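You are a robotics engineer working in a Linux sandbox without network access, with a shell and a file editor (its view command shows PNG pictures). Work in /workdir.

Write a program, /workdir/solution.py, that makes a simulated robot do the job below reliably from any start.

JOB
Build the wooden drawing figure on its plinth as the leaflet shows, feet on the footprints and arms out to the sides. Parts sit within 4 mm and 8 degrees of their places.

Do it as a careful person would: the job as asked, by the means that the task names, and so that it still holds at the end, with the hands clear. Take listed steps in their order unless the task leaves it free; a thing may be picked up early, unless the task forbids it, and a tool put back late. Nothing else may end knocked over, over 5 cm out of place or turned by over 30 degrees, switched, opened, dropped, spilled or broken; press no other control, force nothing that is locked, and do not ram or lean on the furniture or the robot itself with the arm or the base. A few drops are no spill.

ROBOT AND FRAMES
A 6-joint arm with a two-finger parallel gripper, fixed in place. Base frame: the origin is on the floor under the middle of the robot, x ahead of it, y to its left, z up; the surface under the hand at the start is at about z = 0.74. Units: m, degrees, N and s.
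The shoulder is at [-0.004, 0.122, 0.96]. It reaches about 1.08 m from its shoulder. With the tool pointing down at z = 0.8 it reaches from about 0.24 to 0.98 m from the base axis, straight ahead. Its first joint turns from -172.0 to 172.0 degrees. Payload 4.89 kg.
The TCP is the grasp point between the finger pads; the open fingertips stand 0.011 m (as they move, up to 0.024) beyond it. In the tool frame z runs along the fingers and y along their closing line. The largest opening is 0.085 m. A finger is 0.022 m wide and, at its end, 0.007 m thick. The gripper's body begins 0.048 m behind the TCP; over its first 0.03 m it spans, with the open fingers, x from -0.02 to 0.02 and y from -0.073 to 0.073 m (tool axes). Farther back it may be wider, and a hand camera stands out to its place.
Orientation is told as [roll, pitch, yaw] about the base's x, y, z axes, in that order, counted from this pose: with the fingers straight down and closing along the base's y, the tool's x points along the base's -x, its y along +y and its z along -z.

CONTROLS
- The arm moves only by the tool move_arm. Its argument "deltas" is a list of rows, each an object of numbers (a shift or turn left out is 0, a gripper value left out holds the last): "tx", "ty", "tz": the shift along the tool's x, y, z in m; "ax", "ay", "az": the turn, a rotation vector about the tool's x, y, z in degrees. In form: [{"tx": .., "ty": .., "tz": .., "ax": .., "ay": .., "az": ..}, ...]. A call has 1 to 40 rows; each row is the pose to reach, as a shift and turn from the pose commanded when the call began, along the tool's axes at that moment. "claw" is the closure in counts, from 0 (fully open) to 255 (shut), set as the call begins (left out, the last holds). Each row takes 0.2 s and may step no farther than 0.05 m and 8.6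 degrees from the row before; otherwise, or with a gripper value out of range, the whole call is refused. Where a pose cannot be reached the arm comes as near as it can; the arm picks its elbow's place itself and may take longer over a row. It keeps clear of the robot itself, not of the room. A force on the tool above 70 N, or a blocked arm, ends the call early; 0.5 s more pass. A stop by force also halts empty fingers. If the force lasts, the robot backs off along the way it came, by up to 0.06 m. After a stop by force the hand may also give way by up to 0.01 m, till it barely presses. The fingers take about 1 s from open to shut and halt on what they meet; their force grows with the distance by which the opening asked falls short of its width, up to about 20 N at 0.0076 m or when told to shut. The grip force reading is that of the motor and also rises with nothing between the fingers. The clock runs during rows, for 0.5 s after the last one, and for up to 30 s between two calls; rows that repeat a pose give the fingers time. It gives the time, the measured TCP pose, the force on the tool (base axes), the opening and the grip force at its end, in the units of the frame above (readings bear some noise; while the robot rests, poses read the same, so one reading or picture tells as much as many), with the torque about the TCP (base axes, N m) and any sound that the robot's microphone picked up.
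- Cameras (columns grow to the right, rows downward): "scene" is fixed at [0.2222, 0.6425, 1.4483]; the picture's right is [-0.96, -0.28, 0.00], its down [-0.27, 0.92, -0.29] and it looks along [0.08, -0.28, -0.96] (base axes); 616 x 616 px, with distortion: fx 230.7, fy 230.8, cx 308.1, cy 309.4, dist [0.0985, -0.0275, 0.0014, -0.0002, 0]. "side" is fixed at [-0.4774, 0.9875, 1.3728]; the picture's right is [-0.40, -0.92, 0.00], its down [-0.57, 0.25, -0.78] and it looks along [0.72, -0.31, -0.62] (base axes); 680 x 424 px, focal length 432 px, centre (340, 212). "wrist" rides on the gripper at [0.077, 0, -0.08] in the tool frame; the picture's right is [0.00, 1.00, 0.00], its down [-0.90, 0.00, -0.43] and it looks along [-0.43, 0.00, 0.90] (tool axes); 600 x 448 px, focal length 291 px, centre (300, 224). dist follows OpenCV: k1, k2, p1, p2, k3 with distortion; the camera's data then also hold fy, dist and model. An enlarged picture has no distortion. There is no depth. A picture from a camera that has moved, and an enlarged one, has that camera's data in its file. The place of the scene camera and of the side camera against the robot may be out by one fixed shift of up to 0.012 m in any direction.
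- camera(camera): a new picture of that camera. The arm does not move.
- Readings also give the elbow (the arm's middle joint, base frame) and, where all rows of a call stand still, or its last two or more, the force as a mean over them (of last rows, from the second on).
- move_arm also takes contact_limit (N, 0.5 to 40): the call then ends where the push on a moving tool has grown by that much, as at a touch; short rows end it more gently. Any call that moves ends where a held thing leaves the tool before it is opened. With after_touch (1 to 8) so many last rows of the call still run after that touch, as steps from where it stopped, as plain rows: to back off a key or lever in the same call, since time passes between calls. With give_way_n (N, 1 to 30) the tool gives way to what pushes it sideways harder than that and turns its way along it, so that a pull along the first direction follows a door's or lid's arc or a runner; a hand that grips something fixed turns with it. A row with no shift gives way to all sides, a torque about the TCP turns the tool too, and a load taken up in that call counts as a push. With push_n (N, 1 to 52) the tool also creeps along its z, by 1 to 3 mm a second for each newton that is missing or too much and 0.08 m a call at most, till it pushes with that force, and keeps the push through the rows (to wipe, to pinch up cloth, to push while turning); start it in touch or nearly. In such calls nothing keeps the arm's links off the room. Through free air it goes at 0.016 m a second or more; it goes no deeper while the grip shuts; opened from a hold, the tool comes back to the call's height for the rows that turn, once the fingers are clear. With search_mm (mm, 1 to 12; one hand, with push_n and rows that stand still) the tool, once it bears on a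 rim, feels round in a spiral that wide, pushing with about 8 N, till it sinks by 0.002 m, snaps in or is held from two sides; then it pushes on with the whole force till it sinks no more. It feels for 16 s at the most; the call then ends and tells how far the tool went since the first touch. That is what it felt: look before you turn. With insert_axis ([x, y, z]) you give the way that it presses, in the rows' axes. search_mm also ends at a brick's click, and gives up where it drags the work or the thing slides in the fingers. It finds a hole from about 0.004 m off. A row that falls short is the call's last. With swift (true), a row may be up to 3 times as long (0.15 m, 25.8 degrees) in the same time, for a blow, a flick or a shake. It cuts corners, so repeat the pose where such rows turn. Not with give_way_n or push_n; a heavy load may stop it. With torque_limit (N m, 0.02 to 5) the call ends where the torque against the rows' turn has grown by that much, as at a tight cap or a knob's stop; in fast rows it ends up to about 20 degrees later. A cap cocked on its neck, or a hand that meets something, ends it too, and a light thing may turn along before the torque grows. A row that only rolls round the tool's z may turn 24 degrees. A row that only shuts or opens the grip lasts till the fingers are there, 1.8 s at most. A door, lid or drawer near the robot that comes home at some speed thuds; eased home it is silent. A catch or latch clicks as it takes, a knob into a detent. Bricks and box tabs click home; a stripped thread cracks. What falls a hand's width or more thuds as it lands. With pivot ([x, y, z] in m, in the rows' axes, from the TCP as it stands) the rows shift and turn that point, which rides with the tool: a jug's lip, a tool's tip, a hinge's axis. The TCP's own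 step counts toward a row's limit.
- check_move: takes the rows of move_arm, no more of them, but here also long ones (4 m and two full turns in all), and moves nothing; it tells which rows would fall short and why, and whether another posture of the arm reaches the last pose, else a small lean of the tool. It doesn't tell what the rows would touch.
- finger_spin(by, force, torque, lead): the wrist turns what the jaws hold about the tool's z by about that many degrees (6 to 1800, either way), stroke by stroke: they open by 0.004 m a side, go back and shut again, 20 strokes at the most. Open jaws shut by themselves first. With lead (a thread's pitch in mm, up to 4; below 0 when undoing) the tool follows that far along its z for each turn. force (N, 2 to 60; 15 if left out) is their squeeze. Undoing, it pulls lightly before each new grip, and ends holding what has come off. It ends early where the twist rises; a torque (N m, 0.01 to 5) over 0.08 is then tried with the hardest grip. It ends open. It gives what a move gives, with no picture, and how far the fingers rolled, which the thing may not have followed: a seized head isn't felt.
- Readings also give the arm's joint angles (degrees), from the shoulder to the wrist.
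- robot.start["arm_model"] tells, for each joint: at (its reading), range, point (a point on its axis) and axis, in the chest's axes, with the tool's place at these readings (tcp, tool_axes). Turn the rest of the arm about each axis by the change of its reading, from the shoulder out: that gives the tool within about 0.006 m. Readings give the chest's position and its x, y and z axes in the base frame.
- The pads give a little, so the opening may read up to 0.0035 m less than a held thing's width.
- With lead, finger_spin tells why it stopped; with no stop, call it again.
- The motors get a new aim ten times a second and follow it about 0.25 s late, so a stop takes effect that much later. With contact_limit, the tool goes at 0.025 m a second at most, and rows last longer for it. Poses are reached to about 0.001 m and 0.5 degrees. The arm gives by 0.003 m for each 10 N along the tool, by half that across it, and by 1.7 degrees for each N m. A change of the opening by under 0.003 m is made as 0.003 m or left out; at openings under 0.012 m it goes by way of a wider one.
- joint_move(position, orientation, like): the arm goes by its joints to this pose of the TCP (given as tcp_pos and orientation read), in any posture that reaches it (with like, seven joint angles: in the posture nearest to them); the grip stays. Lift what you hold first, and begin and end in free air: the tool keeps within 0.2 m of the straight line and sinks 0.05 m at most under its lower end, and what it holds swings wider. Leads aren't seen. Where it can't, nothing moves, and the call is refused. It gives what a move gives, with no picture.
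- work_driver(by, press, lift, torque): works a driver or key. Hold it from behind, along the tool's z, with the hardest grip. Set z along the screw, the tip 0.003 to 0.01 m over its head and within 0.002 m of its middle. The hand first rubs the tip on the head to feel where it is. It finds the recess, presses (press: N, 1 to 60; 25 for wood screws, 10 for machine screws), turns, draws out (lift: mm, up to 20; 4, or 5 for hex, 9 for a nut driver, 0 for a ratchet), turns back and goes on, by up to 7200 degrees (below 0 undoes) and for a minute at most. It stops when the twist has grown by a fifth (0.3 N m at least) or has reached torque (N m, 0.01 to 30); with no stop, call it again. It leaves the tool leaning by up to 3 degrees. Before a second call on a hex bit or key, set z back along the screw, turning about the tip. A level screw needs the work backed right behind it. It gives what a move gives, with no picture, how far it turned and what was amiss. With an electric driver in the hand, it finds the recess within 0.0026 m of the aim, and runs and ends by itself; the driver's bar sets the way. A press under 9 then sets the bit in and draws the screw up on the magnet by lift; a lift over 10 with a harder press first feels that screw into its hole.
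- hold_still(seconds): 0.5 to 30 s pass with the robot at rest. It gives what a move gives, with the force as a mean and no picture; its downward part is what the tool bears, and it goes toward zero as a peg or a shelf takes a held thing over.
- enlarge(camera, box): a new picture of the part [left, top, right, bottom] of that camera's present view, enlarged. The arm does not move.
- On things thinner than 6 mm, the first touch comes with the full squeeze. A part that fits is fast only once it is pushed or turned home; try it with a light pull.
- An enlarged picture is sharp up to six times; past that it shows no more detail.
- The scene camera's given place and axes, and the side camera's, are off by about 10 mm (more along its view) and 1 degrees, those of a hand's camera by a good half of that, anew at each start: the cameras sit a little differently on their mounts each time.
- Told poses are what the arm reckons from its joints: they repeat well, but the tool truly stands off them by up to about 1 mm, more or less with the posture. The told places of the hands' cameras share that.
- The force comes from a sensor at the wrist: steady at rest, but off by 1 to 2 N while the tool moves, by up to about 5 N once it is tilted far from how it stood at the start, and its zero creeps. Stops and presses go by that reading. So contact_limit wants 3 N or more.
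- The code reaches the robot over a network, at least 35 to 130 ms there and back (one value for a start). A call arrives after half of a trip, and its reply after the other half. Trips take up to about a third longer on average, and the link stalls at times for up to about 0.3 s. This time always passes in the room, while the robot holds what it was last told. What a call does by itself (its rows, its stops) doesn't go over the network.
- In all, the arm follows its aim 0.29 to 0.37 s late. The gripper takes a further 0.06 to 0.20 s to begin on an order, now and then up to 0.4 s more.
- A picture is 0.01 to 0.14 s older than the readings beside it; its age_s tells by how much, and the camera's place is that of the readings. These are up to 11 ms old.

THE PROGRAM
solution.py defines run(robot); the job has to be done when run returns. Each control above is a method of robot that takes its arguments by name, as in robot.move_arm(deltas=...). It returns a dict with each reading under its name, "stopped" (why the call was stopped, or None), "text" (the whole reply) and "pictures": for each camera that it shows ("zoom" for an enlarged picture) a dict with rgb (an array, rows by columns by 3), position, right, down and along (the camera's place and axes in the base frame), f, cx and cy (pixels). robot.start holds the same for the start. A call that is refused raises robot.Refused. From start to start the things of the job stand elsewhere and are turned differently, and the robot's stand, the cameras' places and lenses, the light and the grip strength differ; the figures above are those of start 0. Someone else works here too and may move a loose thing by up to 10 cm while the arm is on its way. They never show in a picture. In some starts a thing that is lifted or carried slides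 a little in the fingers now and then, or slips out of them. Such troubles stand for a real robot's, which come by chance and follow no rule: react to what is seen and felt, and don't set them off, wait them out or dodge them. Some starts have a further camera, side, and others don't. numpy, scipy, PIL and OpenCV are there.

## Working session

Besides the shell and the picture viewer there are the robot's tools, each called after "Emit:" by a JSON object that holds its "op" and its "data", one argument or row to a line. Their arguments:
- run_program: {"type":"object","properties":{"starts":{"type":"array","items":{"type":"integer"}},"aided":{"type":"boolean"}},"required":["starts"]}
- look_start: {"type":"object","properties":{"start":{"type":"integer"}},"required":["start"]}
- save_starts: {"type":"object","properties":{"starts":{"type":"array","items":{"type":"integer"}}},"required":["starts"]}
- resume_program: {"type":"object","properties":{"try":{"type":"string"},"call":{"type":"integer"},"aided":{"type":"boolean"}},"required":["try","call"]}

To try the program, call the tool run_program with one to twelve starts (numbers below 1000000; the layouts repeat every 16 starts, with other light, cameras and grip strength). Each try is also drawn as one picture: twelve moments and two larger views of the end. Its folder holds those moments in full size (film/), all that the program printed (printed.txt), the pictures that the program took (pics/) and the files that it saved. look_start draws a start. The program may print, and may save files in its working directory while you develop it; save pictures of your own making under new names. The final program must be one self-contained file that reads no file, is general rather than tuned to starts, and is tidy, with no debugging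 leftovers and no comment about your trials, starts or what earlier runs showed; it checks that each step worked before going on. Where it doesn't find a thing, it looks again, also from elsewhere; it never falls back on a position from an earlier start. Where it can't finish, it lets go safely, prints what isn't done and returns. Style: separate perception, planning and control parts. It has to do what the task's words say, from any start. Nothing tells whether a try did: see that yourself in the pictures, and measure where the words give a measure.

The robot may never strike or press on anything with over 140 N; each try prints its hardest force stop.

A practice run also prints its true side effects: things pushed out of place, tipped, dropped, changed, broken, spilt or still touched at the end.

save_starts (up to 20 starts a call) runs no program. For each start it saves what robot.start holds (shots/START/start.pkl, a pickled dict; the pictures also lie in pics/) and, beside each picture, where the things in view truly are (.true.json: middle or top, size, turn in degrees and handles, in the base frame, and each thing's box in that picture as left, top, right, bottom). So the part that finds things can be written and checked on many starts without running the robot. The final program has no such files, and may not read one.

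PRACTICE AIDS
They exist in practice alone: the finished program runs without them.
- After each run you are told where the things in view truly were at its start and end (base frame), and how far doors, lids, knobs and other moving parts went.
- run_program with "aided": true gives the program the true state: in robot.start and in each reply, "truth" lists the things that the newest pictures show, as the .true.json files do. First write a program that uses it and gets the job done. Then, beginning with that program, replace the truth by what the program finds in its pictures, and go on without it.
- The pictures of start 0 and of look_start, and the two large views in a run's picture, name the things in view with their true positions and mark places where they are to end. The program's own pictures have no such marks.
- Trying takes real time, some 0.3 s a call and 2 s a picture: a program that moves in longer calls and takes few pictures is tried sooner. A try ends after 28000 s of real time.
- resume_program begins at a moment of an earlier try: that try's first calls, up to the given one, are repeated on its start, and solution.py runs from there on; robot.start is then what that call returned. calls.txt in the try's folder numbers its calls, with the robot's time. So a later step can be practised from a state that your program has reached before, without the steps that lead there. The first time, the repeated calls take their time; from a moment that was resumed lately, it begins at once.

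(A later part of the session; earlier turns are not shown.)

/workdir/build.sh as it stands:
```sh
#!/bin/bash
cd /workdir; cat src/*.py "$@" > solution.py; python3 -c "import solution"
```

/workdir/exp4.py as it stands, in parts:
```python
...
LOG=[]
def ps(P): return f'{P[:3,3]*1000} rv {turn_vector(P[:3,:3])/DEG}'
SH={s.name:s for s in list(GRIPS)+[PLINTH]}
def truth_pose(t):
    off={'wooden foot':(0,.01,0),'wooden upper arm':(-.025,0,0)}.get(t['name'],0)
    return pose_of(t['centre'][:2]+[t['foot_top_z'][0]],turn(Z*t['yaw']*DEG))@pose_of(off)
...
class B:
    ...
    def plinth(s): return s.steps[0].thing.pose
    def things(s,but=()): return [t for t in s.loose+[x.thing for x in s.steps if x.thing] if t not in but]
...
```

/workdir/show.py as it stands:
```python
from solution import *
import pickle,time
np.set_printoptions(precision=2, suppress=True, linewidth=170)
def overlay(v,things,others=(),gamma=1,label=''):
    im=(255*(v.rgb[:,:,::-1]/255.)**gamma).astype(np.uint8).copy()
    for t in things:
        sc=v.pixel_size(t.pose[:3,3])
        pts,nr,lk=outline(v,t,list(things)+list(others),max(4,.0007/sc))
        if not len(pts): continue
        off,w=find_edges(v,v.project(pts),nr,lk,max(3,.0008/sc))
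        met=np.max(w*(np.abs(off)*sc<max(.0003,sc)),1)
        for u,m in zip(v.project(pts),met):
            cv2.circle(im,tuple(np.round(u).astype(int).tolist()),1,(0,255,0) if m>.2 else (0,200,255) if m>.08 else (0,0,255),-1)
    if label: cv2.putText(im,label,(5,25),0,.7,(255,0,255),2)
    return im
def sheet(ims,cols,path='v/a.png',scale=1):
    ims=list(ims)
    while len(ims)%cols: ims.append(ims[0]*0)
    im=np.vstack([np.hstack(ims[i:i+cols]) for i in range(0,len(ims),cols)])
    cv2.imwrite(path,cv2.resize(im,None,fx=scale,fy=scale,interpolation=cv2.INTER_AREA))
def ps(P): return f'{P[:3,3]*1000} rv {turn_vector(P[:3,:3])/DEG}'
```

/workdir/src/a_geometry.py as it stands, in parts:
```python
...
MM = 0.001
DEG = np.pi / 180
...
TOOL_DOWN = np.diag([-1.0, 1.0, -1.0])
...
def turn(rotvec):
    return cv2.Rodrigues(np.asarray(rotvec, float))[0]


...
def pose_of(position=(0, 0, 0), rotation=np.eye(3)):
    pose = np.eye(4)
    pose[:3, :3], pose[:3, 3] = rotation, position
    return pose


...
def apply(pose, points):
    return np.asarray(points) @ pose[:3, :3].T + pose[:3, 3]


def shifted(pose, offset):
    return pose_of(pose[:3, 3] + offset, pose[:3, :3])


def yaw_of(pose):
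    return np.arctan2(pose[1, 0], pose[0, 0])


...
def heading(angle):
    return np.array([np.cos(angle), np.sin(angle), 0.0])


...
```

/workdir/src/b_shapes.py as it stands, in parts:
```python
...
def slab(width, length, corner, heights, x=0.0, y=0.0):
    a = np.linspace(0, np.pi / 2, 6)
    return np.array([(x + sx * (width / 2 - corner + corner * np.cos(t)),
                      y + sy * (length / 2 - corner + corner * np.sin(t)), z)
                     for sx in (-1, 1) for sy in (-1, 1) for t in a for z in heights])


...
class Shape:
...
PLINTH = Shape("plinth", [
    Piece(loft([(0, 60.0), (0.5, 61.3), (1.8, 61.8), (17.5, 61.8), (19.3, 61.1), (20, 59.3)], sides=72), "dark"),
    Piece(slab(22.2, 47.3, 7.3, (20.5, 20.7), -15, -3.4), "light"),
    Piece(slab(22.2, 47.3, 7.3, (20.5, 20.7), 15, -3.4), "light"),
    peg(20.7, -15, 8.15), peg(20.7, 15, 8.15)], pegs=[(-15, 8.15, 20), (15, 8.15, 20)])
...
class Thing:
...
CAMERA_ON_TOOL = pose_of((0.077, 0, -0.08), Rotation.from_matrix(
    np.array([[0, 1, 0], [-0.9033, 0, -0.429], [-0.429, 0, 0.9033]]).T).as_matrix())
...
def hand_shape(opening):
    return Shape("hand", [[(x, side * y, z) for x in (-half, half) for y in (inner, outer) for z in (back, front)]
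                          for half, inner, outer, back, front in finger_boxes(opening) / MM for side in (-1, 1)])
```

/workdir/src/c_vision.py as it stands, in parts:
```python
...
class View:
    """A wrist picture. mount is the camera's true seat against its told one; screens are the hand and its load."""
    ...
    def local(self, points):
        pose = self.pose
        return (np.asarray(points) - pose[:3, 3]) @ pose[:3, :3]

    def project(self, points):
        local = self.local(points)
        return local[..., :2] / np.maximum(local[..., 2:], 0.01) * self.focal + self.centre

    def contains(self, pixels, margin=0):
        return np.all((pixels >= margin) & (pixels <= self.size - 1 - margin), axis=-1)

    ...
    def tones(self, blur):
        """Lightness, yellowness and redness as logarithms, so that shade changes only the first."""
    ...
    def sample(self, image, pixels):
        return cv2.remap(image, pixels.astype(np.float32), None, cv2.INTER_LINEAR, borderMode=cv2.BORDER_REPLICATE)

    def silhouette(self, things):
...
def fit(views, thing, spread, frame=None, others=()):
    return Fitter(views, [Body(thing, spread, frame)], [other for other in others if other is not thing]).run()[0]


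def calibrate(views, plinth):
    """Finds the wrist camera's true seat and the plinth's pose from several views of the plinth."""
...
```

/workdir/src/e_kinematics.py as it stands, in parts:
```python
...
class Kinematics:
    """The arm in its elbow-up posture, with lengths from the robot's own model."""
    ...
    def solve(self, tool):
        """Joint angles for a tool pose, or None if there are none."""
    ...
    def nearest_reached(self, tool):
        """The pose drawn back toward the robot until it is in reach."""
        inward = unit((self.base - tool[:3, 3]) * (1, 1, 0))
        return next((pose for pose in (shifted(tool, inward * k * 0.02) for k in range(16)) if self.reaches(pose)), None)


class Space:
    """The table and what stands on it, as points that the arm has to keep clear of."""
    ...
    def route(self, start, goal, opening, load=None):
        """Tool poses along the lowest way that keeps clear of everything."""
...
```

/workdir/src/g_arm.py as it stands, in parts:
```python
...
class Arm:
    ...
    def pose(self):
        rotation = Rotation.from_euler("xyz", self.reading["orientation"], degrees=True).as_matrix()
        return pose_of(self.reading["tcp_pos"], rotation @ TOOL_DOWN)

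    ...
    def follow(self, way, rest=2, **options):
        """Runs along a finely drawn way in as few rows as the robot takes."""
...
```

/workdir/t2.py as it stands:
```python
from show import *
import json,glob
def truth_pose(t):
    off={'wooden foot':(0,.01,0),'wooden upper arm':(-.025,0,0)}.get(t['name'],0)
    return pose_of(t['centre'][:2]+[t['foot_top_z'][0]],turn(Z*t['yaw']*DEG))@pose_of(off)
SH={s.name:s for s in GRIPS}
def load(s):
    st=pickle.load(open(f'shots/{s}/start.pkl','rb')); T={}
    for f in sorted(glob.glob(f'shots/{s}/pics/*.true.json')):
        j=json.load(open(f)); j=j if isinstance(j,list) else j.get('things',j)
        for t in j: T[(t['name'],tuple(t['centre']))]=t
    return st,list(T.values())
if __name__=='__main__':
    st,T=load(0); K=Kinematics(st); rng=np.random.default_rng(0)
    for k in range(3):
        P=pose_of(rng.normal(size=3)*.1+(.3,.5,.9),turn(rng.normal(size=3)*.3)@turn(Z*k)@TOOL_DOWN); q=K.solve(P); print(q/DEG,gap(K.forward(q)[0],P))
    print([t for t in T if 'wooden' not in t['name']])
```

```bash
cd /workdir && cat > src/d_survey.py <<'E'
# ======================================================================================
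# Perception, part 2: what is on the table
# ======================================================================================

def level_grid(centre, half, cell, height):
    """Points of a level square: rows run along y, columns along x."""
    steps = np.arange(-round(half / cell), round(half / cell) + 1) * cell
    x, y = np.meshgrid(centre[0] + steps, centre[1] + steps)
    return np.dstack([x, y, np.full_like(x, height)])


def in_sight(view, points, behind=()):
    """Which points of a grid the picture shows, past the hand and the given things."""
    hidden = cv2.dilate(view.silhouette(view.screens), np.ones((15, 15), np.uint8))
    hidden |= cv2.dilate(view.silhouette(behind), np.ones((7, 7), np.uint8))
    pixels = view.project(points)
    return view.contains(pixels, 2) & (view.local(points)[..., 2] > 0.03) & (view.sample(hidden, pixels) == 0)


def plinth_places(view, table):
    """Where the picture shows a dark disc with a light middle, the likeliest first."""
    cell = 4 * MM
    grid = level_grid(view.pose[:3, 3], 0.9, cell, table + 0.015)
    light, seen = view.sample(view.tones(1)[..., 0], view.project(grid)), in_sight(view, grid)
    middle, score = cv2.GaussianBlur(light, (0, 0), 0.012 / cell), 0.0
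    for angle in np.arange(0, 360, 15) * DEG:
        top, beside = (tuple(np.round(heading(angle)[:2] * radius / cell).astype(int)) for radius in (0.047, 0.076))
        on_top, both_seen = np.roll(light, top, (0, 1)), np.roll(seen, top, (0, 1)) & np.roll(seen, beside, (0, 1))
        score += both_seen * np.clip(np.minimum(np.roll(light, beside, (0, 1)), middle) - on_top, -0.3, 0.3) / 7.2
    score = cv2.GaussianBlur(score, (0, 0), 1.5)
    peaks = (score == ndimage.maximum_filter(score, 15)) & (score > 0.5)
    return [(*grid[peaks][k][:2], table) for k in np.argsort(-score[peaks])[:3]]


def fit_plinth(views, place, count=8):
    """The plinth near a place, whichever way it is turned."""
    bodies = [fit(views, Thing(PLINTH, pose_of(place, turn(Z * yaw))), [0.005, 0.005, 0.008, 0, 0, 0.15])
              for yaw in np.arange(2 * count) * np.pi / count]
    return max(bodies, key=lambda body: body.support)


E
cat > d1.py <<'E'
from t2 import *
for s in range(16):
    st,T=load(s); a=Arm(type('R',(),dict(start=st))); v=View(st['pictures']['wrist'],a.pose,np.eye(4),[Thing(hand_shape(.085),a.pose)])
    t0=time.time(); pl=plinth_places(v,.74); t1=time.time()
    tr=[(t['centre'],t['yaw']) for t in T if 'plinth' in t['name']]
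    print(s,tr,[(np.round(p[:2],3),round(b.support,2),round(yaw_of(b.pose)/DEG)) for p in pl for b in [fit_plinth([v],p)]],round(t1-t0,2),round(time.time()-t1,2))
E
./build.sh && python3 d1.py
```

```text
0 [] [] 0.07 0.0
1 [([0.595, 0.46, 0.755], -90.0)] [(array([0.59, 0.46]), np.float64(0.93), -90)] 0.04 0.61
2 [([0.272, 0.71, 0.755], -45.0)] [(array([0.27, 0.71]), np.float64(1.0), -45)] 0.03 0.65
3 [([0.131, 0.71, 0.755], -45.0)] [(array([0.12, 0.71]), np.float64(0.93), -46)] 0.03 0.68
4 [([0.272, 0.64, 0.755], -45.0)] [(array([0.27, 0.64]), np.float64(0.82), -45)] 0.03 0.76
5 [([0.272, 0.71, 0.755], -45.0)] [(array([0.26, 0.7 ]), np.float64(0.98), -45)] 0.03 0.73
6 [([0.237, 0.746, 0.755], -45.0)] [] 0.04 0.0
7 [([0.201, 0.64, 0.755], -45.0)] [] 0.03 0.0
8 [([0.645, 0.46, 0.755], -90.0)] [(array([0.64, 0.45]), np.float64(0.87), -90), (array([0.65, 0.17]), np.float64(0.35), -1)] 0.03 1.22
9 [([0.166, 0.746, 0.755], -45.0)] [(array([0.17, 0.74]), np.float64(0.95), -45)] 0.04 0.67
10 [([0.201, 0.71, 0.755], -45.0)] [(array([0.22, 0.7 ]), np.float64(0.89), -45)] 0.03 0.69
11 [] [] 0.03 0.0
12 [] [] 0.03 0.0
13 [] [] 0.03 0.0
14 [] [] 0.03 0.0
15 [] [(array([0.59, 0.35]), np.float64(0.9), -90)] 0.03 0.72
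```

```bash
cd /workdir && cat >> src/f_grasps.py <<'E'
def looking_at(point, distance, bearing, lean=0.0):
    """The tool pose whose camera looks at a point, along a bearing, with the fingers leaning that way."""
    rotation = turn(Z * bearing) @ turn(Y * -lean) @ TOOL_DOWN
    camera = pose_of(rotation=rotation) @ CAMERA_ON_TOOL
    return pose_of(np.asarray(point) - distance * camera[:3, 2] - camera[:3, 3], rotation)


def ring_round(kinematics, point, height, lean, count):
    """Tool poses at a height over the point that look at it from all sides."""
    outward = np.arctan2(*(point - kinematics.base)[1::-1]) - 12 * DEG
    distance = (height + 0.08) / np.cos(25 * DEG + lean)
    poses = (kinematics.nearest_reached(looking_at(point, distance, outward + turned, lean))
             for turned in np.linspace(-150, 150, count) * DEG)
    return [pose for pose in poses if pose is not None]


E
cat > exp7.py <<'E'

import pickle
np.set_printoptions(precision=3, suppress=True, linewidth=170)
def run(robot):
    a=Arm(robot); kin=Kinematics(robot.start); table=.74; LOG=[]
    def look(tag,pts=None):
        v=a.look(pts); LOG.append((tag,dict(rgb=v.rgb,f=v.focal,cx=v.centre[0]+.5,cy=v.centre[1]+.5),v.tool,a.opening)); return v
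    def go(goal): a.follow(Space(kin,table,np.zeros((0,3)),[]).route(a.aim,goal,.085))
    try:
        top=pose_of((*a.pose[:2,3],table+.42),a.pose[:3,:3]); pan=kin.solve(a.pose)[0]; found=None
        for k in (0,90,-90,160):
            go(pose_of(top[:3,3],turn(Z*(pan+k*DEG))@TOOL_DOWN)); v=look('find')
            for p in plinth_places(v,table):
                b=fit_plinth([look('findz',apply(pose_of(p),PLINTH.points*1.3))],p); print(k,np.array(p),round(b.support,2),round(yaw_of(b.pose)/DEG),end='; ')
                if b.support>.65: found=b; break
            if found: break
        P=found.pose; c=P[:3,3]*(1,1,0)+Z*table
        for p in ring_round(kin,c,.36,8*DEG,8):
            go(p); look('ring'); look('ringz',apply(P,PLINTH.points*1.15))
        out=np.arctan2(*(c-kin.base)[1::-1])-12*DEG
        for y,t in ((120,0),(0,0),(0,25),(-120,0)):
            go(looking_at(c+Z*.02,.25,out+y*DEG,t*DEG)); look('near',apply(P,PLINTH.points*1.15))
        truth={}
        go(top)
        for cam in ('scene','side'):
            for t in robot.camera(camera=cam)['truth']: truth[t['name'],tuple(t['centre'])]=t
    finally:
        pickle.dump((LOG,{k:v for k,v in robot.start.items() if k in('arm_model','chest position','chest axes')},list(truth.values())),open('log.pkl','wb'))
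E
./build.sh exp7.py
```

```text
(no output)
```

Emit:
{"op": "run_program", "data": {
  "starts": [22,21,26,28,16,31],
  "aided": true
}}

```text
start 22: the program ran to its end; ended at 46 s after 38 calls; force stops 0; side effects: none; picture: runs/013_start22/film.png
truly, at the start (base frame, m): wooden foot middle [0.175, 0.869, 0.757], turned 42.0 degrees; wooden foot middle [0.092, 0.672, 0.757], turned 81.0 degrees; wooden shin middle [0.259, 0.63, 0.749], turned 103.0 degrees; wooden shin middle [0.547, 0.561, 0.775], turned 149.0 degrees; wooden thigh middle [0.113, 0.753, 0.779], turned -121.0 degrees; wooden thigh middle [0.43, 0.742, 0.751], turned -47.0 degrees; wooden pelvis middle [0.216, 0.552, 0.767], turned -47.0 degrees; wooden chest middle [0.112, 0.961, 0.779], turned -66.0 degrees; wooden head middle [0.294, 0.502, 0.76], turned 140.0 degrees; wooden upper arm middle [0.221, 0.912, 0.753], turned 160.0 degrees; wooden upper arm middle [0.366, 0.438, 0.753], turned -165.0 degrees; wooden forearm middle [0.411, 0.603, 0.787], turned -35.0 degrees; wooden forearm middle [0.489, 0.622, 0.787], turned -35.0 degrees; peg board middle [0.407, 0.642, 0.751], turned -35.0 degrees; figure plinth middle [0.237, 0.746, 0.755], turned -45.0 degrees
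truly, at the end (base frame, m): wooden foot middle [0.175, 0.869, 0.757], turned 42.0 degrees; wooden foot middle [0.092, 0.672, 0.757], turned 81.0 degrees; wooden shin middle [0.259, 0.63, 0.749], turned 103.0 degrees; wooden shin middle [0.547, 0.561, 0.775], turned 149.0 degrees; wooden thigh middle [0.113, 0.753, 0.779], turned -121.0 degrees; wooden thigh middle [0.43, 0.742, 0.751], turned -47.0 degrees; wooden pelvis middle [0.216, 0.552, 0.767], turned -47.0 degrees; wooden chest middle [0.112, 0.961, 0.779], turned -66.0 degrees; wooden head middle [0.294, 0.502, 0.76], turned 140.0 degrees; wooden upper arm middle [0.221, 0.912, 0.753], turned 160.0 degrees; wooden upper arm middle [0.366, 0.438, 0.753], turned -165.0 degrees; wooden forearm middle [0.411, 0.603, 0.787], turned -35.0 degrees; wooden forearm middle [0.489, 0.622, 0.787], turned -35.0 degrees
0 [0.236 0.743 0.74 ] 0.85 -45;

start 21: the program ran to its end; ended at 47 s after 38 calls; force stops 0; side effects: none; picture: runs/013_start21/film.png
truly, at the start (base frame, m): wooden foot middle [0.328, 0.806, 0.757], turned 57.0 degrees; wooden foot middle [0.195, 0.568, 0.757], turned 75.0 degrees; wooden shin middle [0.462, 0.74, 0.775], turned 66.0 degrees; wooden shin middle [0.607, 0.556, 0.775], turned -137.0 degrees; wooden thigh middle [0.307, 0.522, 0.779], turned 118.0 degrees; wooden thigh middle [0.492, 0.414, 0.779], turned -73.0 degrees; wooden pelvis middle [0.396, 0.755, 0.767], turned -149.0 degrees; wooden chest middle [0.193, 0.931, 0.779], turned -5.0 degrees; wooden head middle [0.113, 0.839, 0.76], turned 20.0 degrees; wooden upper arm middle [0.088, 0.662, 0.753], turned -168.0 degrees; wooden upper arm middle [0.324, 0.423, 0.753], turned -140.0 degrees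; wooden forearm middle [0.452, 0.551, 0.787], turned -42.0 degrees; wooden forearm middle [0.531, 0.56, 0.787], turned -42.0 degrees; peg board middle [0.452, 0.591, 0.751], turned -42.0 degrees; figure plinth middle [0.272, 0.71, 0.755], turned -45.0 degrees
truly, at the end (base frame, m): wooden foot middle [0.328, 0.806, 0.757], turned 57.0 degrees; wooden foot middle [0.195, 0.568, 0.757], turned 75.0 degrees; wooden shin middle [0.462, 0.74, 0.775], turned 66.0 degrees; wooden shin middle [0.607, 0.556, 0.775], turned -137.0 degrees; wooden thigh middle [0.307, 0.522, 0.779], turned 118.0 degrees; wooden thigh middle [0.492, 0.414, 0.779], turned -73.0 degrees; wooden pelvis middle [0.396, 0.755, 0.767], turned -149.0 degrees; wooden chest middle [0.193, 0.931, 0.779], turned -5.0 degrees; wooden head middle [0.113, 0.839, 0.76], turned 20.0 degrees; wooden upper arm middle [0.088, 0.662, 0.753], turned -168.0 degrees; wooden upper arm middle [0.324, 0.423, 0.753], turned -140.0 degrees; wooden forearm middle [0.452, 0.551, 0.787], turned -42.0 degrees; wooden forearm middle [0.531, 0.56, 0.787], turned -42.0 degrees; peg board middle [0.452, 0.591, 0.751], turned -42.0 degrees
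0 [0.271 0.711 0.74 ] 0.9 -46;

start 26: the program ran to its end; ended at 50 s after 38 calls; force stops 0; side effects: none; picture: runs/013_start26/film.png
truly, at the start (base frame, m): wooden foot middle [0.28, 0.806, 0.757], turned -57.0 degrees; wooden foot middle [0.014, 0.888, 0.757], turned 4.0 degrees; wooden shin middle [0.424, 0.64, 0.775], turned -95.0 degrees; wooden shin middle [0.356, 0.472, 0.775], turned 21.0 degrees; wooden thigh middle [0.084, 0.809, 0.779], turned 137.0 degrees; wooden thigh middle [0.424, 0.455, 0.779], turned 40.0 degrees; wooden pelvis middle [0.14, 0.972, 0.767], turned 88.0 degrees; wooden chest middle [0.215, 0.875, 0.779], turned 58.0 degrees; wooden head middle [0.357, 0.723, 0.76], turned -56.0 degrees; wooden upper arm middle [0.131, 0.553, 0.753], turned -145.0 degrees; wooden upper arm middle [0.1, 0.476, 0.753], turned -39.0 degrees; wooden forearm middle [0.356, 0.55, 0.787], turned -45.0 degrees; wooden forearm middle [0.435, 0.555, 0.787], turned -45.0 degrees; figure plinth middle [0.201, 0.71, 0.755], turned -45.0 degrees
truly, at the end (base frame, m): wooden foot middle [0.28, 0.806, 0.757], turned -57.0 degrees; wooden foot middle [0.014, 0.888, 0.757], turned 4.0 degrees; wooden shin middle [0.424, 0.64, 0.775], turned -95.0 degrees; wooden shin middle [0.356, 0.472, 0.775], turned 21.0 degrees; wooden thigh middle [0.084, 0.809, 0.779], turned 137.0 degrees; wooden thigh middle [0.424, 0.455, 0.779], turned 40.0 degrees; wooden pelvis middle [0.14, 0.972, 0.767], turned 88.0 degrees; wooden chest middle [0.215, 0.875, 0.779], turned 58.0 degrees; wooden head middle [0.357, 0.723, 0.76], turned -56.0 degrees; wooden upper arm middle [0.131, 0.553, 0.753], turned -145.0 degrees; wooden upper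 arm middle [0.1, 0.476, 0.753], turned -39.0 degrees; wooden forearm middle [0.356, 0.55, 0.787], turned -45.0 degrees; wooden forearm middle [0.435, 0.555, 0.787], turned -45.0 degrees
0 [0.195 0.702 0.74 ] 0.87 -45;

start 28: the program ran to its end; ended at 49 s after 38 calls; force stops 0; side effects: none; picture: runs/013_start28/film.png
truly, at the start (base frame, m): wooden foot middle [0.31, 0.936, 0.757], turned 74.0 degrees; wooden foot middle [0.235, 0.971, 0.757], turned 81.0 degrees; wooden shin middle [0.221, 0.68, 0.775], turned 99.0 degrees; wooden shin middle [0.306, 0.75, 0.787], turned 177.0 degrees; wooden thigh middle [0.442, 0.81, 0.779], turned 16.0 degrees; wooden thigh middle [0.525, 0.623, 0.779], turned 137.0 degrees; wooden pelvis middle [-0.002, 0.8, 0.767], turned 64.0 degrees; wooden chest middle [0.021, 0.983, 0.779], turned 112.0 degrees; wooden head middle [0.083, 0.767, 0.76], turned 130.0 degrees; wooden upper arm middle [0.087, 0.848, 0.753], turned 112.0 degrees; wooden upper arm middle [0.298, 0.554, 0.753], turned 35.0 degrees; wooden forearm middle [0.388, 0.644, 0.787], turned -38.0 degrees; wooden forearm middle [0.467, 0.658, 0.787], turned -38.0 degrees
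truly, at the end (base frame, m): wooden foot middle [0.31, 0.936, 0.757], turned 74.0 degrees; wooden foot middle [0.235, 0.971, 0.757], turned 81.0 degrees; wooden shin middle [0.221, 0.68, 0.775], turned 99.0 degrees; wooden shin middle [0.306, 0.75, 0.787], turned 177.0 degrees; wooden thigh middle [0.442, 0.81, 0.779], turned 16.0 degrees; wooden thigh middle [0.525, 0.623, 0.779], turned 137.0 degrees; wooden pelvis middle [-0.002, 0.8, 0.767], turned 64.0 degrees; wooden chest middle [0.021, 0.983, 0.779], turned 112.0 degrees; wooden head middle [0.083, 0.767, 0.76], turned 130.0 degrees; wooden upper arm middle [0.087, 0.848, 0.753], turned 112.0 degrees; wooden upper arm middle [0.298, 0.554, 0.753], turned 35.0 degrees; wooden forearm middle [0.388, 0.644, 0.787], turned -38.0 degrees; wooden forearm middle [0.467, 0.658, 0.787], turned -38.0 degrees
0 [0.228 0.799 0.74 ] 0.78 -45;

start 16: the program ran to its end; ended at 48 s after 38 calls; force stops 0; side effects: none; picture: runs/013_start16/film.png
truly, at the start (base frame, m): wooden foot middle [0.062, 0.823, 0.757], turned 27.0 degrees; wooden foot middle [0.13, 0.91, 0.757], turned -178.0 degrees; wooden shin middle [0.084, 0.873, 0.775], turned -123.0 degrees; wooden shin middle [0.199, 0.608, 0.787], turned -76.0 degrees; wooden thigh middle [0.4, 0.642, 0.779], turned -162.0 degrees; wooden thigh middle [0.24, 0.49, 0.779], turned 38.0 degrees; wooden pelvis middle [0.248, 0.759, 0.767], turned 171.0 degrees; wooden chest middle [-0.161, 0.838, 0.779], turned -64.0 degrees; wooden head middle [0.264, 0.634, 0.772], turned -129.0 degrees; wooden upper arm middle [0.497, 0.592, 0.753], turned -64.0 degrees; wooden upper arm middle [0.148, 0.547, 0.753], turned 3.0 degrees; wooden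 forearm middle [0.295, 0.531, 0.787], turned -40.0 degrees; wooden forearm middle [0.374, 0.542, 0.787], turned -40.0 degrees; figure plinth middle [0.131, 0.71, 0.755], turned -45.0 degrees
truly, at the end (base frame, m): wooden foot middle [0.062, 0.823, 0.757], turned 27.0 degrees; wooden foot middle [0.13, 0.91, 0.757], turned -178.0 degrees; wooden shin middle [0.084, 0.873, 0.775], turned -123.0 degrees; wooden shin middle [0.199, 0.608, 0.787], turned -76.0 degrees; wooden thigh middle [0.4, 0.642, 0.779], turned -162.0 degrees; wooden thigh middle [0.24, 0.49, 0.779], turned 38.0 degrees; wooden pelvis middle [0.248, 0.759, 0.767], turned 171.0 degrees; wooden chest middle [-0.161, 0.838, 0.779], turned -64.0 degrees; wooden head middle [0.264, 0.634, 0.772], turned -129.0 degrees; wooden upper arm middle [0.497, 0.592, 0.753], turned -64.0 degrees; wooden upper arm middle [0.148, 0.547, 0.753], turned 3.0 degrees; wooden forearm middle [0.295, 0.531, 0.787], turned -40.0 degrees; wooden forearm middle [0.374, 0.542, 0.787], turned -40.0 degrees
0 [0.136 0.705 0.74 ] 0.97 -45;

start 31: the program ran to its end; ended at 44 s after 38 calls; force stops 0; side effects: none; picture: runs/013_start31/film.png
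truly, at the start (base frame, m): wooden foot middle [0.442, 0.569, 0.757], turned -58.0 degrees; wooden foot middle [0.421, 0.354, 0.757], turned 148.0 degrees; wooden shin middle [0.694, 0.11, 0.775], turned -178.0 degrees; wooden shin middle [0.537, 0.005, 0.775], turned 83.0 degrees; wooden thigh middle [0.716, 0.29, 0.779], turned 68.0 degrees; wooden thigh middle [0.703, 0.159, 0.779], turned -9.0 degrees; wooden pelvis middle [0.711, 0.41, 0.767], turned 19.0 degrees; wooden chest middle [0.573, 0.492, 0.779], turned -142.0 degrees; wooden head middle [0.614, 0.073, 0.772], turned -78.0 degrees; wooden upper arm middle [0.411, 0.121, 0.753], turned 124.0 degrees; wooden upper arm middle [0.506, 0.153, 0.753], turned -148.0 degrees; wooden forearm middle [0.594, 0.118, 0.787], turned -90.0 degrees; wooden forearm middle [0.654, 0.065, 0.787], turned -90.0 degrees; figure plinth middle [0.595, 0.36, 0.755], turned -90.0 degrees; peg board middle [0.624, 0.144, 0.751], turned -90.0 degrees
truly, at the end (base frame, m): wooden foot middle [0.442, 0.569, 0.757], turned -58.0 degrees; wooden foot middle [0.421, 0.354, 0.757], turned 148.0 degrees; wooden shin middle [0.694, 0.11, 0.775], turned -178.0 degrees; wooden shin middle [0.537, 0.005, 0.775], turned 83.0 degrees; wooden thigh middle [0.716, 0.29, 0.779], turned 68.0 degrees; wooden thigh middle [0.703, 0.159, 0.779], turned -9.0 degrees; wooden pelvis middle [0.711, 0.41, 0.767], turned 19.0 degrees; wooden chest middle [0.573, 0.492, 0.779], turned -142.0 degrees; wooden head middle [0.614, 0.073, 0.772], turned -78.0 degrees; wooden upper arm middle [0.411, 0.121, 0.753], turned 124.0 degrees; wooden upper arm middle [0.506, 0.153, 0.753], turned -148.0 degrees; wooden forearm middle [0.594, 0.118, 0.787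], turned -90.0 degrees; wooden forearm middle [0.654, 0.065, 0.787], turned -90.0 degrees
0 [0.599 0.355 0.74 ] 1.0 -90;
```

```bash
cd /workdir
cat > d2.py <<'E'
from show import *
def load(path):
    L,st,T=pickle.load(open(path+'/log.pkl','rb')); V={}
    for tag,pic,tool,op in L: V.setdefault(tag,[]).append(View(pic,tool,np.eye(4),[Thing(hand_shape(round(op,3)),tool)]))
    return V,st,T
import glob
RUNS=sorted(glob.glob('runs/013_*')+glob.glob('runs/014_*'))
if __name__=='__main__':
    V,st,T=load('runs/013_start22')
    sheet([v.rgb[:,:,::-1] for v in V['ring']]+[V['near'][2].rgb[:,:,::-1]],3,scale=.85)
E
python3 d2.py
```

```text
(no output)
```

View /workdir/v/a.png

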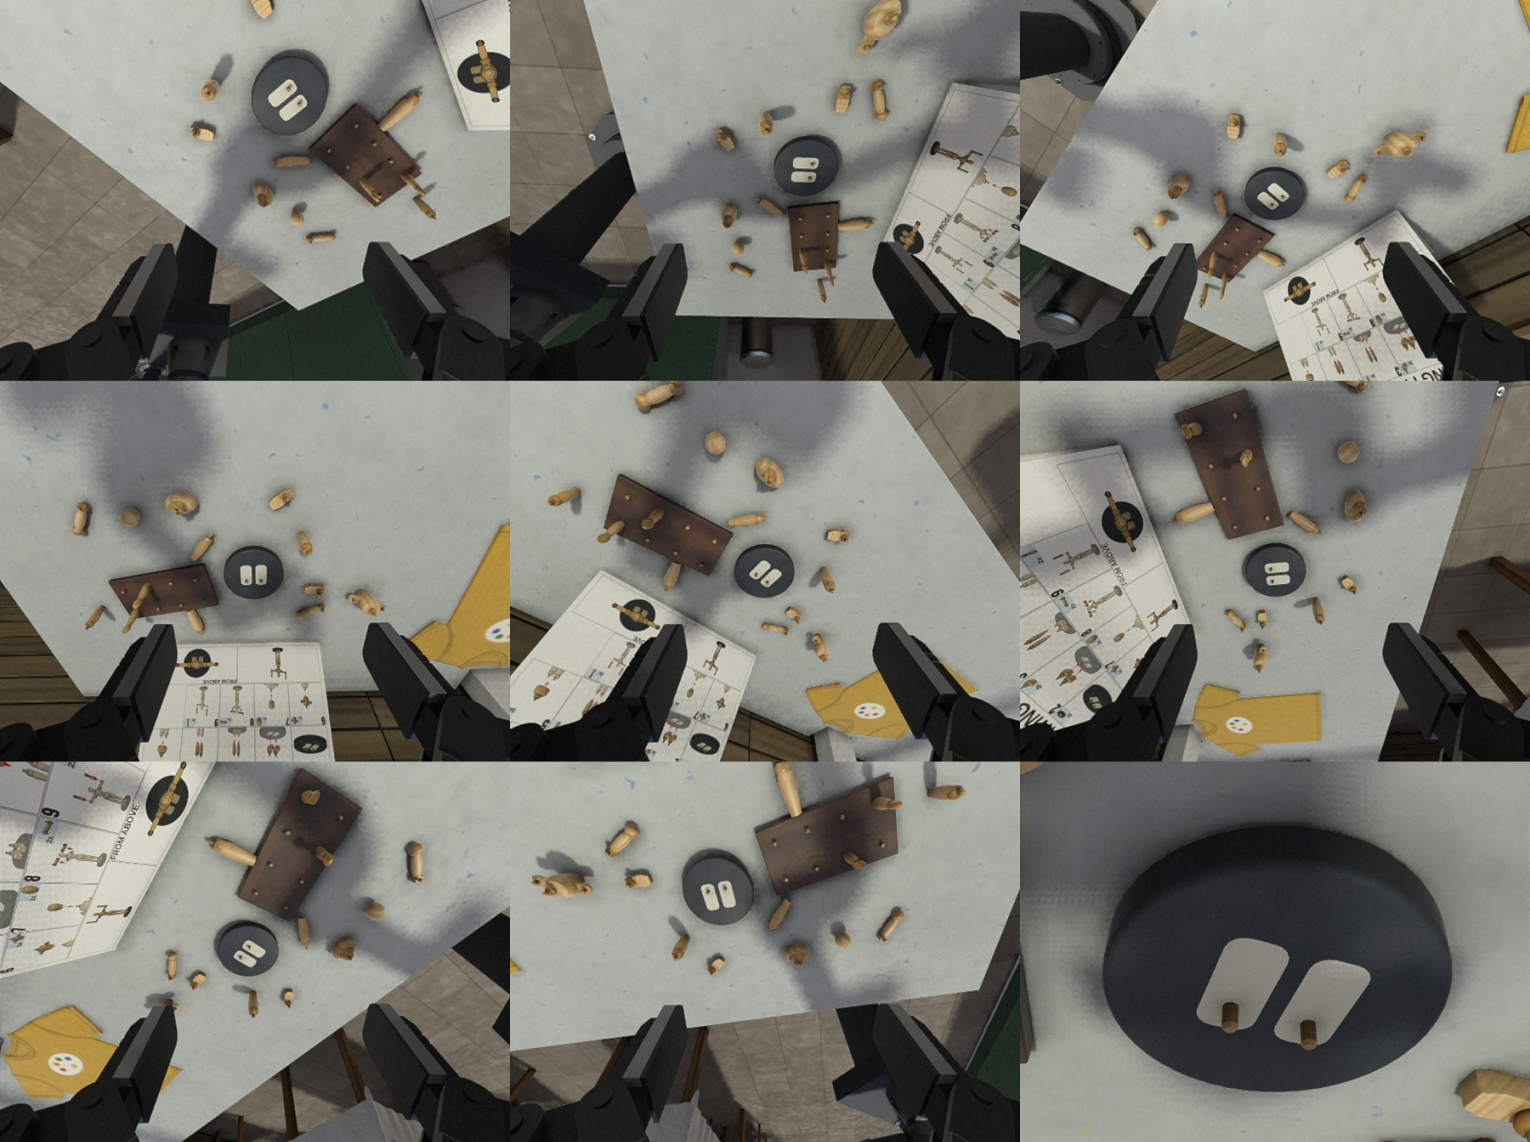

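```bash
cd /workdir && cat >> src/d_survey.py <<'E'
def table_white(views, plinth):
    """The logarithm of the table's colour where it is lit, from the ground round the plinth."""
    grid = level_grid(plinth[:3, 3], 0.16, 8 * MM, plinth[2, 3])
    colours = np.concatenate([view.sample(view.rgb, view.project(grid))[in_sight(view, grid)] for view in views])
    tones = np.log(colours + 8.0)
    return np.median(tones[tones[:, 2] > np.median(tones[:, 2])], 0)


E
cat > d3.py <<'E'
from d2 import *
import t2,os
def prep(r):
    V,st,T=load(r)
    if not os.path.exists(r+'/cal.pkl'):
        b=fit_plinth(V['findz'][-1:],plinth_places(V['find'][-1],.74)[0])
        w=table_white(V['ring'],b.pose)
        for v in sum(V.values(),[]): v.white=w; v.blurred={}
        m0,b0=calibrate(V['ringz'],Thing(PLINTH,b.pose)); t0=time.time()
        m,b=calibrate(V['ringz']+V['near'],Thing(PLINTH,b0.pose))
        print(r,np.exp(w)-8,'\n ring',ps(m0),ps(b0.pose),round(b0.support,2),'\n all ',ps(m),ps(b.pose),round(b.support,2),round(time.time()-t0,1),[t['centre'] for t in T if 'plinth' in t['name']])
        pickle.dump((w,m,b.pose),open(r+'/cal.pkl','wb'))
    w,m,P=pickle.load(open(r+'/cal.pkl','rb'))
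    for v in sum(V.values(),[]): v.white=w; v.mount=m; v.blurred={}
    return V,st,T,P
if __name__=='__main__':
    ims=[]
    for r in RUNS:
        V,st,T,P=prep(r)
        v=V['ring'][3]; t=v.tones(.7)
        ims+=[v.rgb[:300,:,::-1]]+[cv2.applyColorMap(np.clip(x[:300]*255,0,255).astype(np.uint8),cv2.COLORMAP_JET) for x in (t[...,1]/.6,t[...,2]/.6)]
    sheet(ims,3,scale=.8)
E
./build.sh; python3 d3.py
```

```text
runs/013_start16 [173. 168. 153.] 
 ring [-0.76 13.37 -3.46] rv [-0.12 -0.03 -0.29] [130.77 710.63 763.18] rv [ -0.     0.   -45.13] 0.74 
 all  [-1.02 -0.45 17.87] rv [-0.15 -0.   -0.35] [130.63 710.47 738.56] rv [ -0.     0.   -45.02] 0.72 0.6 []
runs/013_start21 [174. 179. 179.] 
 ring [-1.06 -0.61 -3.01] rv [-0.36 -0.11 -0.89] [271.15 709.99 743.21] rv [ -0.     0.   -45.09] 0.78 
 all  [-1.64 -3.47  0.4 ] rv [-0.43 -0.05 -0.78] [271.27 709.98 739.17] rv [ -0.     0.   -45.16] 0.81 0.7 []
runs/013_start22 [164. 167. 159.] 
 ring [-9.28 -1.79  4.63] rv [-0.07  0.78  0.3 ] [236.87 745.41 737.87] rv [ -0.    -0.   -45.01] 0.84 
 all  [-8.49  0.19  3.62] rv [0.07 0.69 0.21] [236.76 745.39 739.22] rv [ -0.    -0.   -44.95] 0.84 0.7 []
runs/013_start26 [172. 169. 158.] 
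 ring [-0.84 -1.47 -1.32] rv [-0.67  0.03 -0.19] [200.98 710.24 733.89] rv [ -0.    0.  -45.1] 0.74 
 all  [ 0.06  2.78 -4.64] rv [-0.45 -0.08 -0.04] [201.21 710.1  738.25] rv [ -0.    -0.   -45.26] 0.74 0.7 []
runs/013_start28 [175. 168. 156.] 
 ring [ 1.09  0.69 -0.96] rv [-0.81 -0.19 -0.1 ] [236.46 816.24 740.29] rv [ -0.     0.   -45.05] 0.76 
 all  [ 0.86  1.67 -0.52] rv [-0.65 -0.16 -0.1 ] [236.42 816.25 739.5 ] rv [ -0.     0.   -44.99] 0.79 0.7 []
runs/013_start31 [242. 230. 204.] 
 ring [ 4.77 -6.76 -1.71] rv [-0.35  0.09 -0.36] [593.47 361.34 733.99] rv [  0.     0.   -89.91] 0.66 
 all  [ 2.52 -1.14 -6.68] rv [-0.07  0.35  0.02] [593.59 361.03 739.49] rv [  0.    0.  -90.2] 0.66 0.7 []
```

View /workdir/v/a.png

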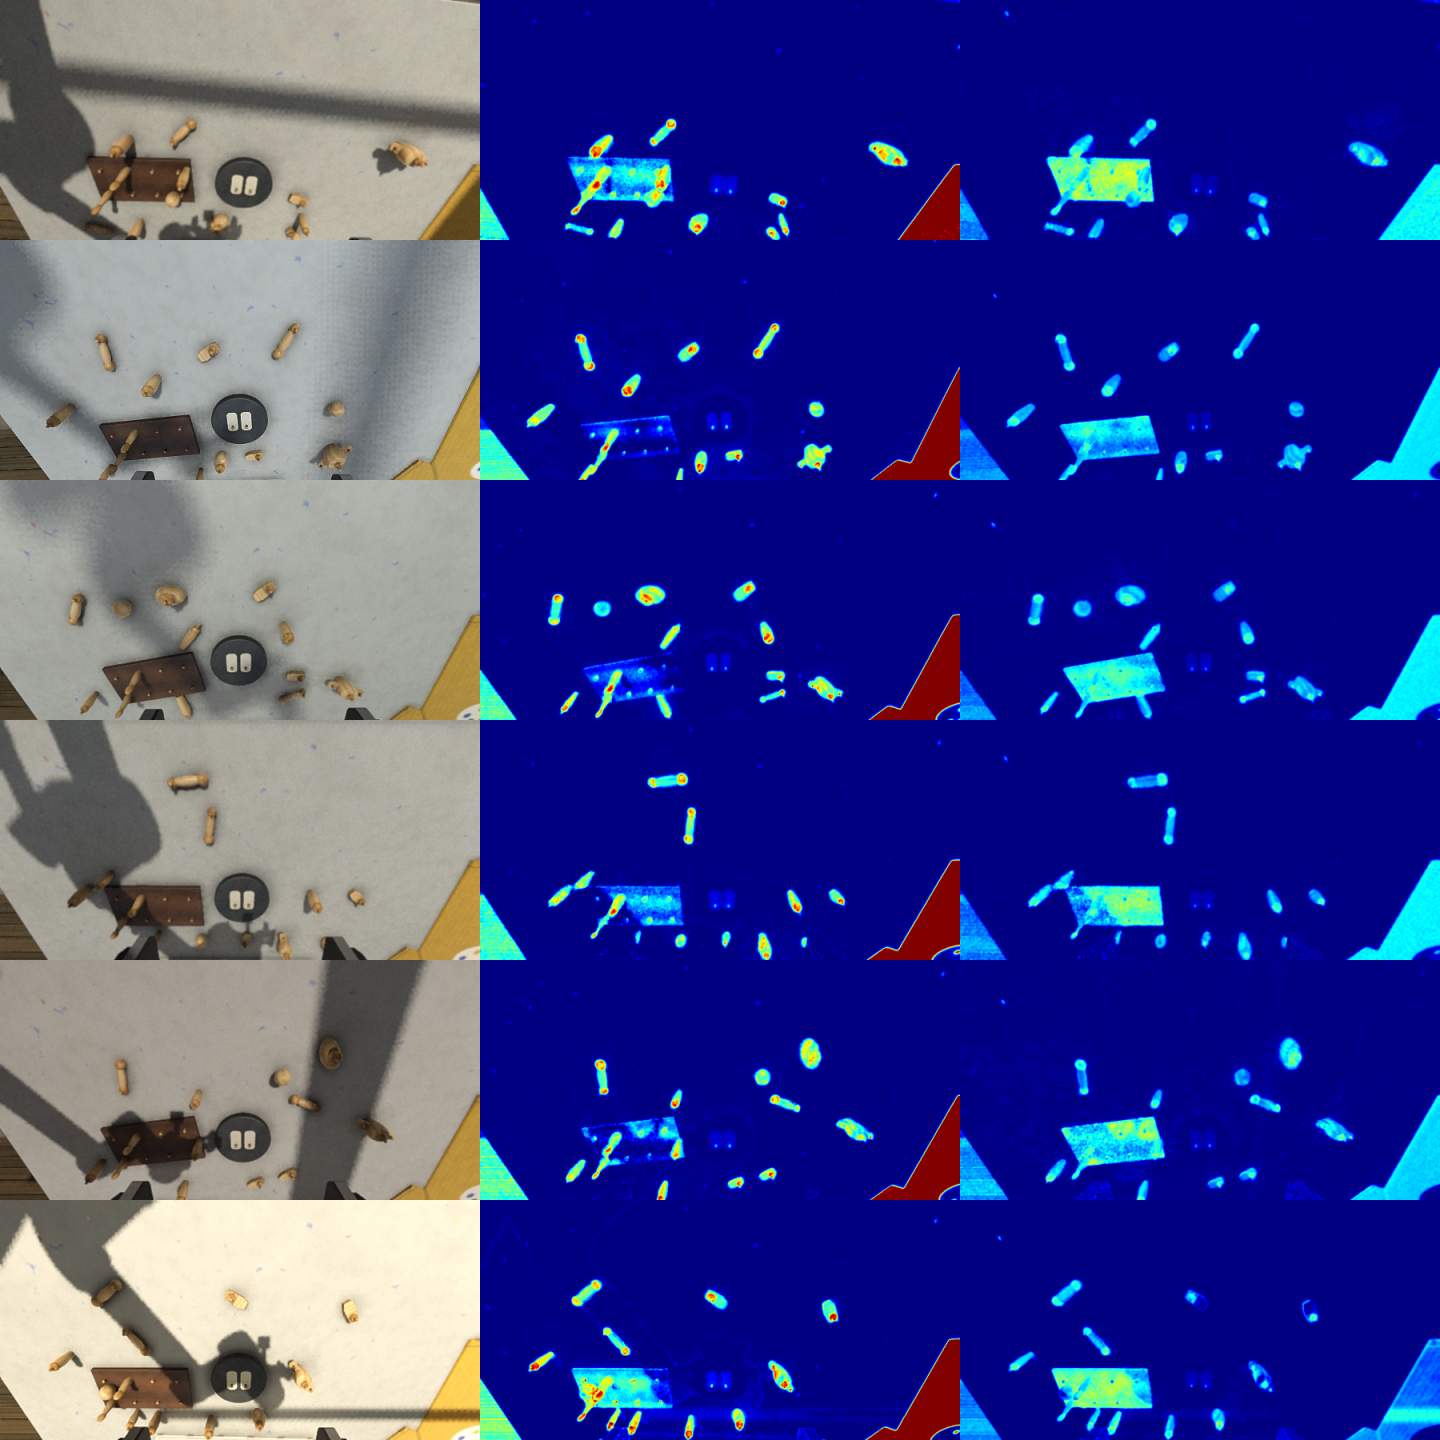

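```bash
cd /workdir && cat > d4.py <<'E'
from d3 import *
for r in RUNS:
    V,st,T,P=prep(r)
    th=[Thing(t2.SH[t['name'][7:]],shifted(t2.truth_pose(t),Z*(P[2,3]-.74))) for t in T if 'wooden' in t['name'] and t['tilt']<5]
    W=[];Bd=[]
    bd=[t for t in T if 'board' in t['name']]
    for v in V['ring']:
        t=v.tones(.7); hand=cv2.dilate(v.silhouette(v.screens),np.ones((15,15)))>0; s=v.silhouette(th)
        W.append(t[(cv2.erode(s,np.ones((3,3)))>0)&~hand])
        if bd:
            b=Thing(Shape('b',[slab(190,90,1,(11,12))]),pose_of(bd[0]['centre'][:2]+[.74],turn(Z*bd[0]['yaw']*DEG)))
            Bd.append(t[(v.silhouette([b])>0)&~hand&(cv2.dilate(s,np.ones((7,7)))==0)])
    q=lambda x:np.percentile(x,[2,10,50,90,98])
    W=np.concatenate(W); print(r[-2:],'wood y',q(W[:,1]),'r',q(W[:,2]),'y-r',q(W[:,1]-W[:,2]))
    if Bd: W=np.concatenate(Bd); print('   board y',q(W[:,1]),'r',q(W[:,2]),'y-r',q(W[:,1]-W[:,2]))
E
python3 d4.py
```

```text
16 wood y [0.13 0.21 0.31 0.43 0.5 ] r [0.11 0.15 0.2  0.27 0.31] y-r [-0.01  0.04  0.11  0.17  0.22]
21 wood y [0.13 0.21 0.3  0.41 0.49] r [0.1  0.14 0.19 0.26 0.29] y-r [0.02 0.06 0.11 0.17 0.21]
   board y [-0.01  0.04  0.09  0.16  0.22] r [0.12 0.14 0.2  0.26 0.29] y-r [-0.18 -0.15 -0.11 -0.07  0.  ]
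22 wood y [0.14 0.2  0.28 0.4  0.47] r [0.12 0.15 0.19 0.26 0.29] y-r [-0.    0.03  0.09  0.15  0.2 ]
26 wood y [0.11 0.2  0.3  0.41 0.49] r [0.1  0.14 0.2  0.26 0.29] y-r [-0.    0.04  0.1   0.17  0.21]
28 wood y [0.14 0.21 0.3  0.42 0.51] r [0.12 0.14 0.21 0.28 0.32] y-r [-0.    0.03  0.1   0.16  0.22]
31 wood y [0.09 0.18 0.32 0.45 0.54] r [-0.03  0.07  0.19  0.27  0.31] y-r [0.02 0.06 0.14 0.22 0.27]
```

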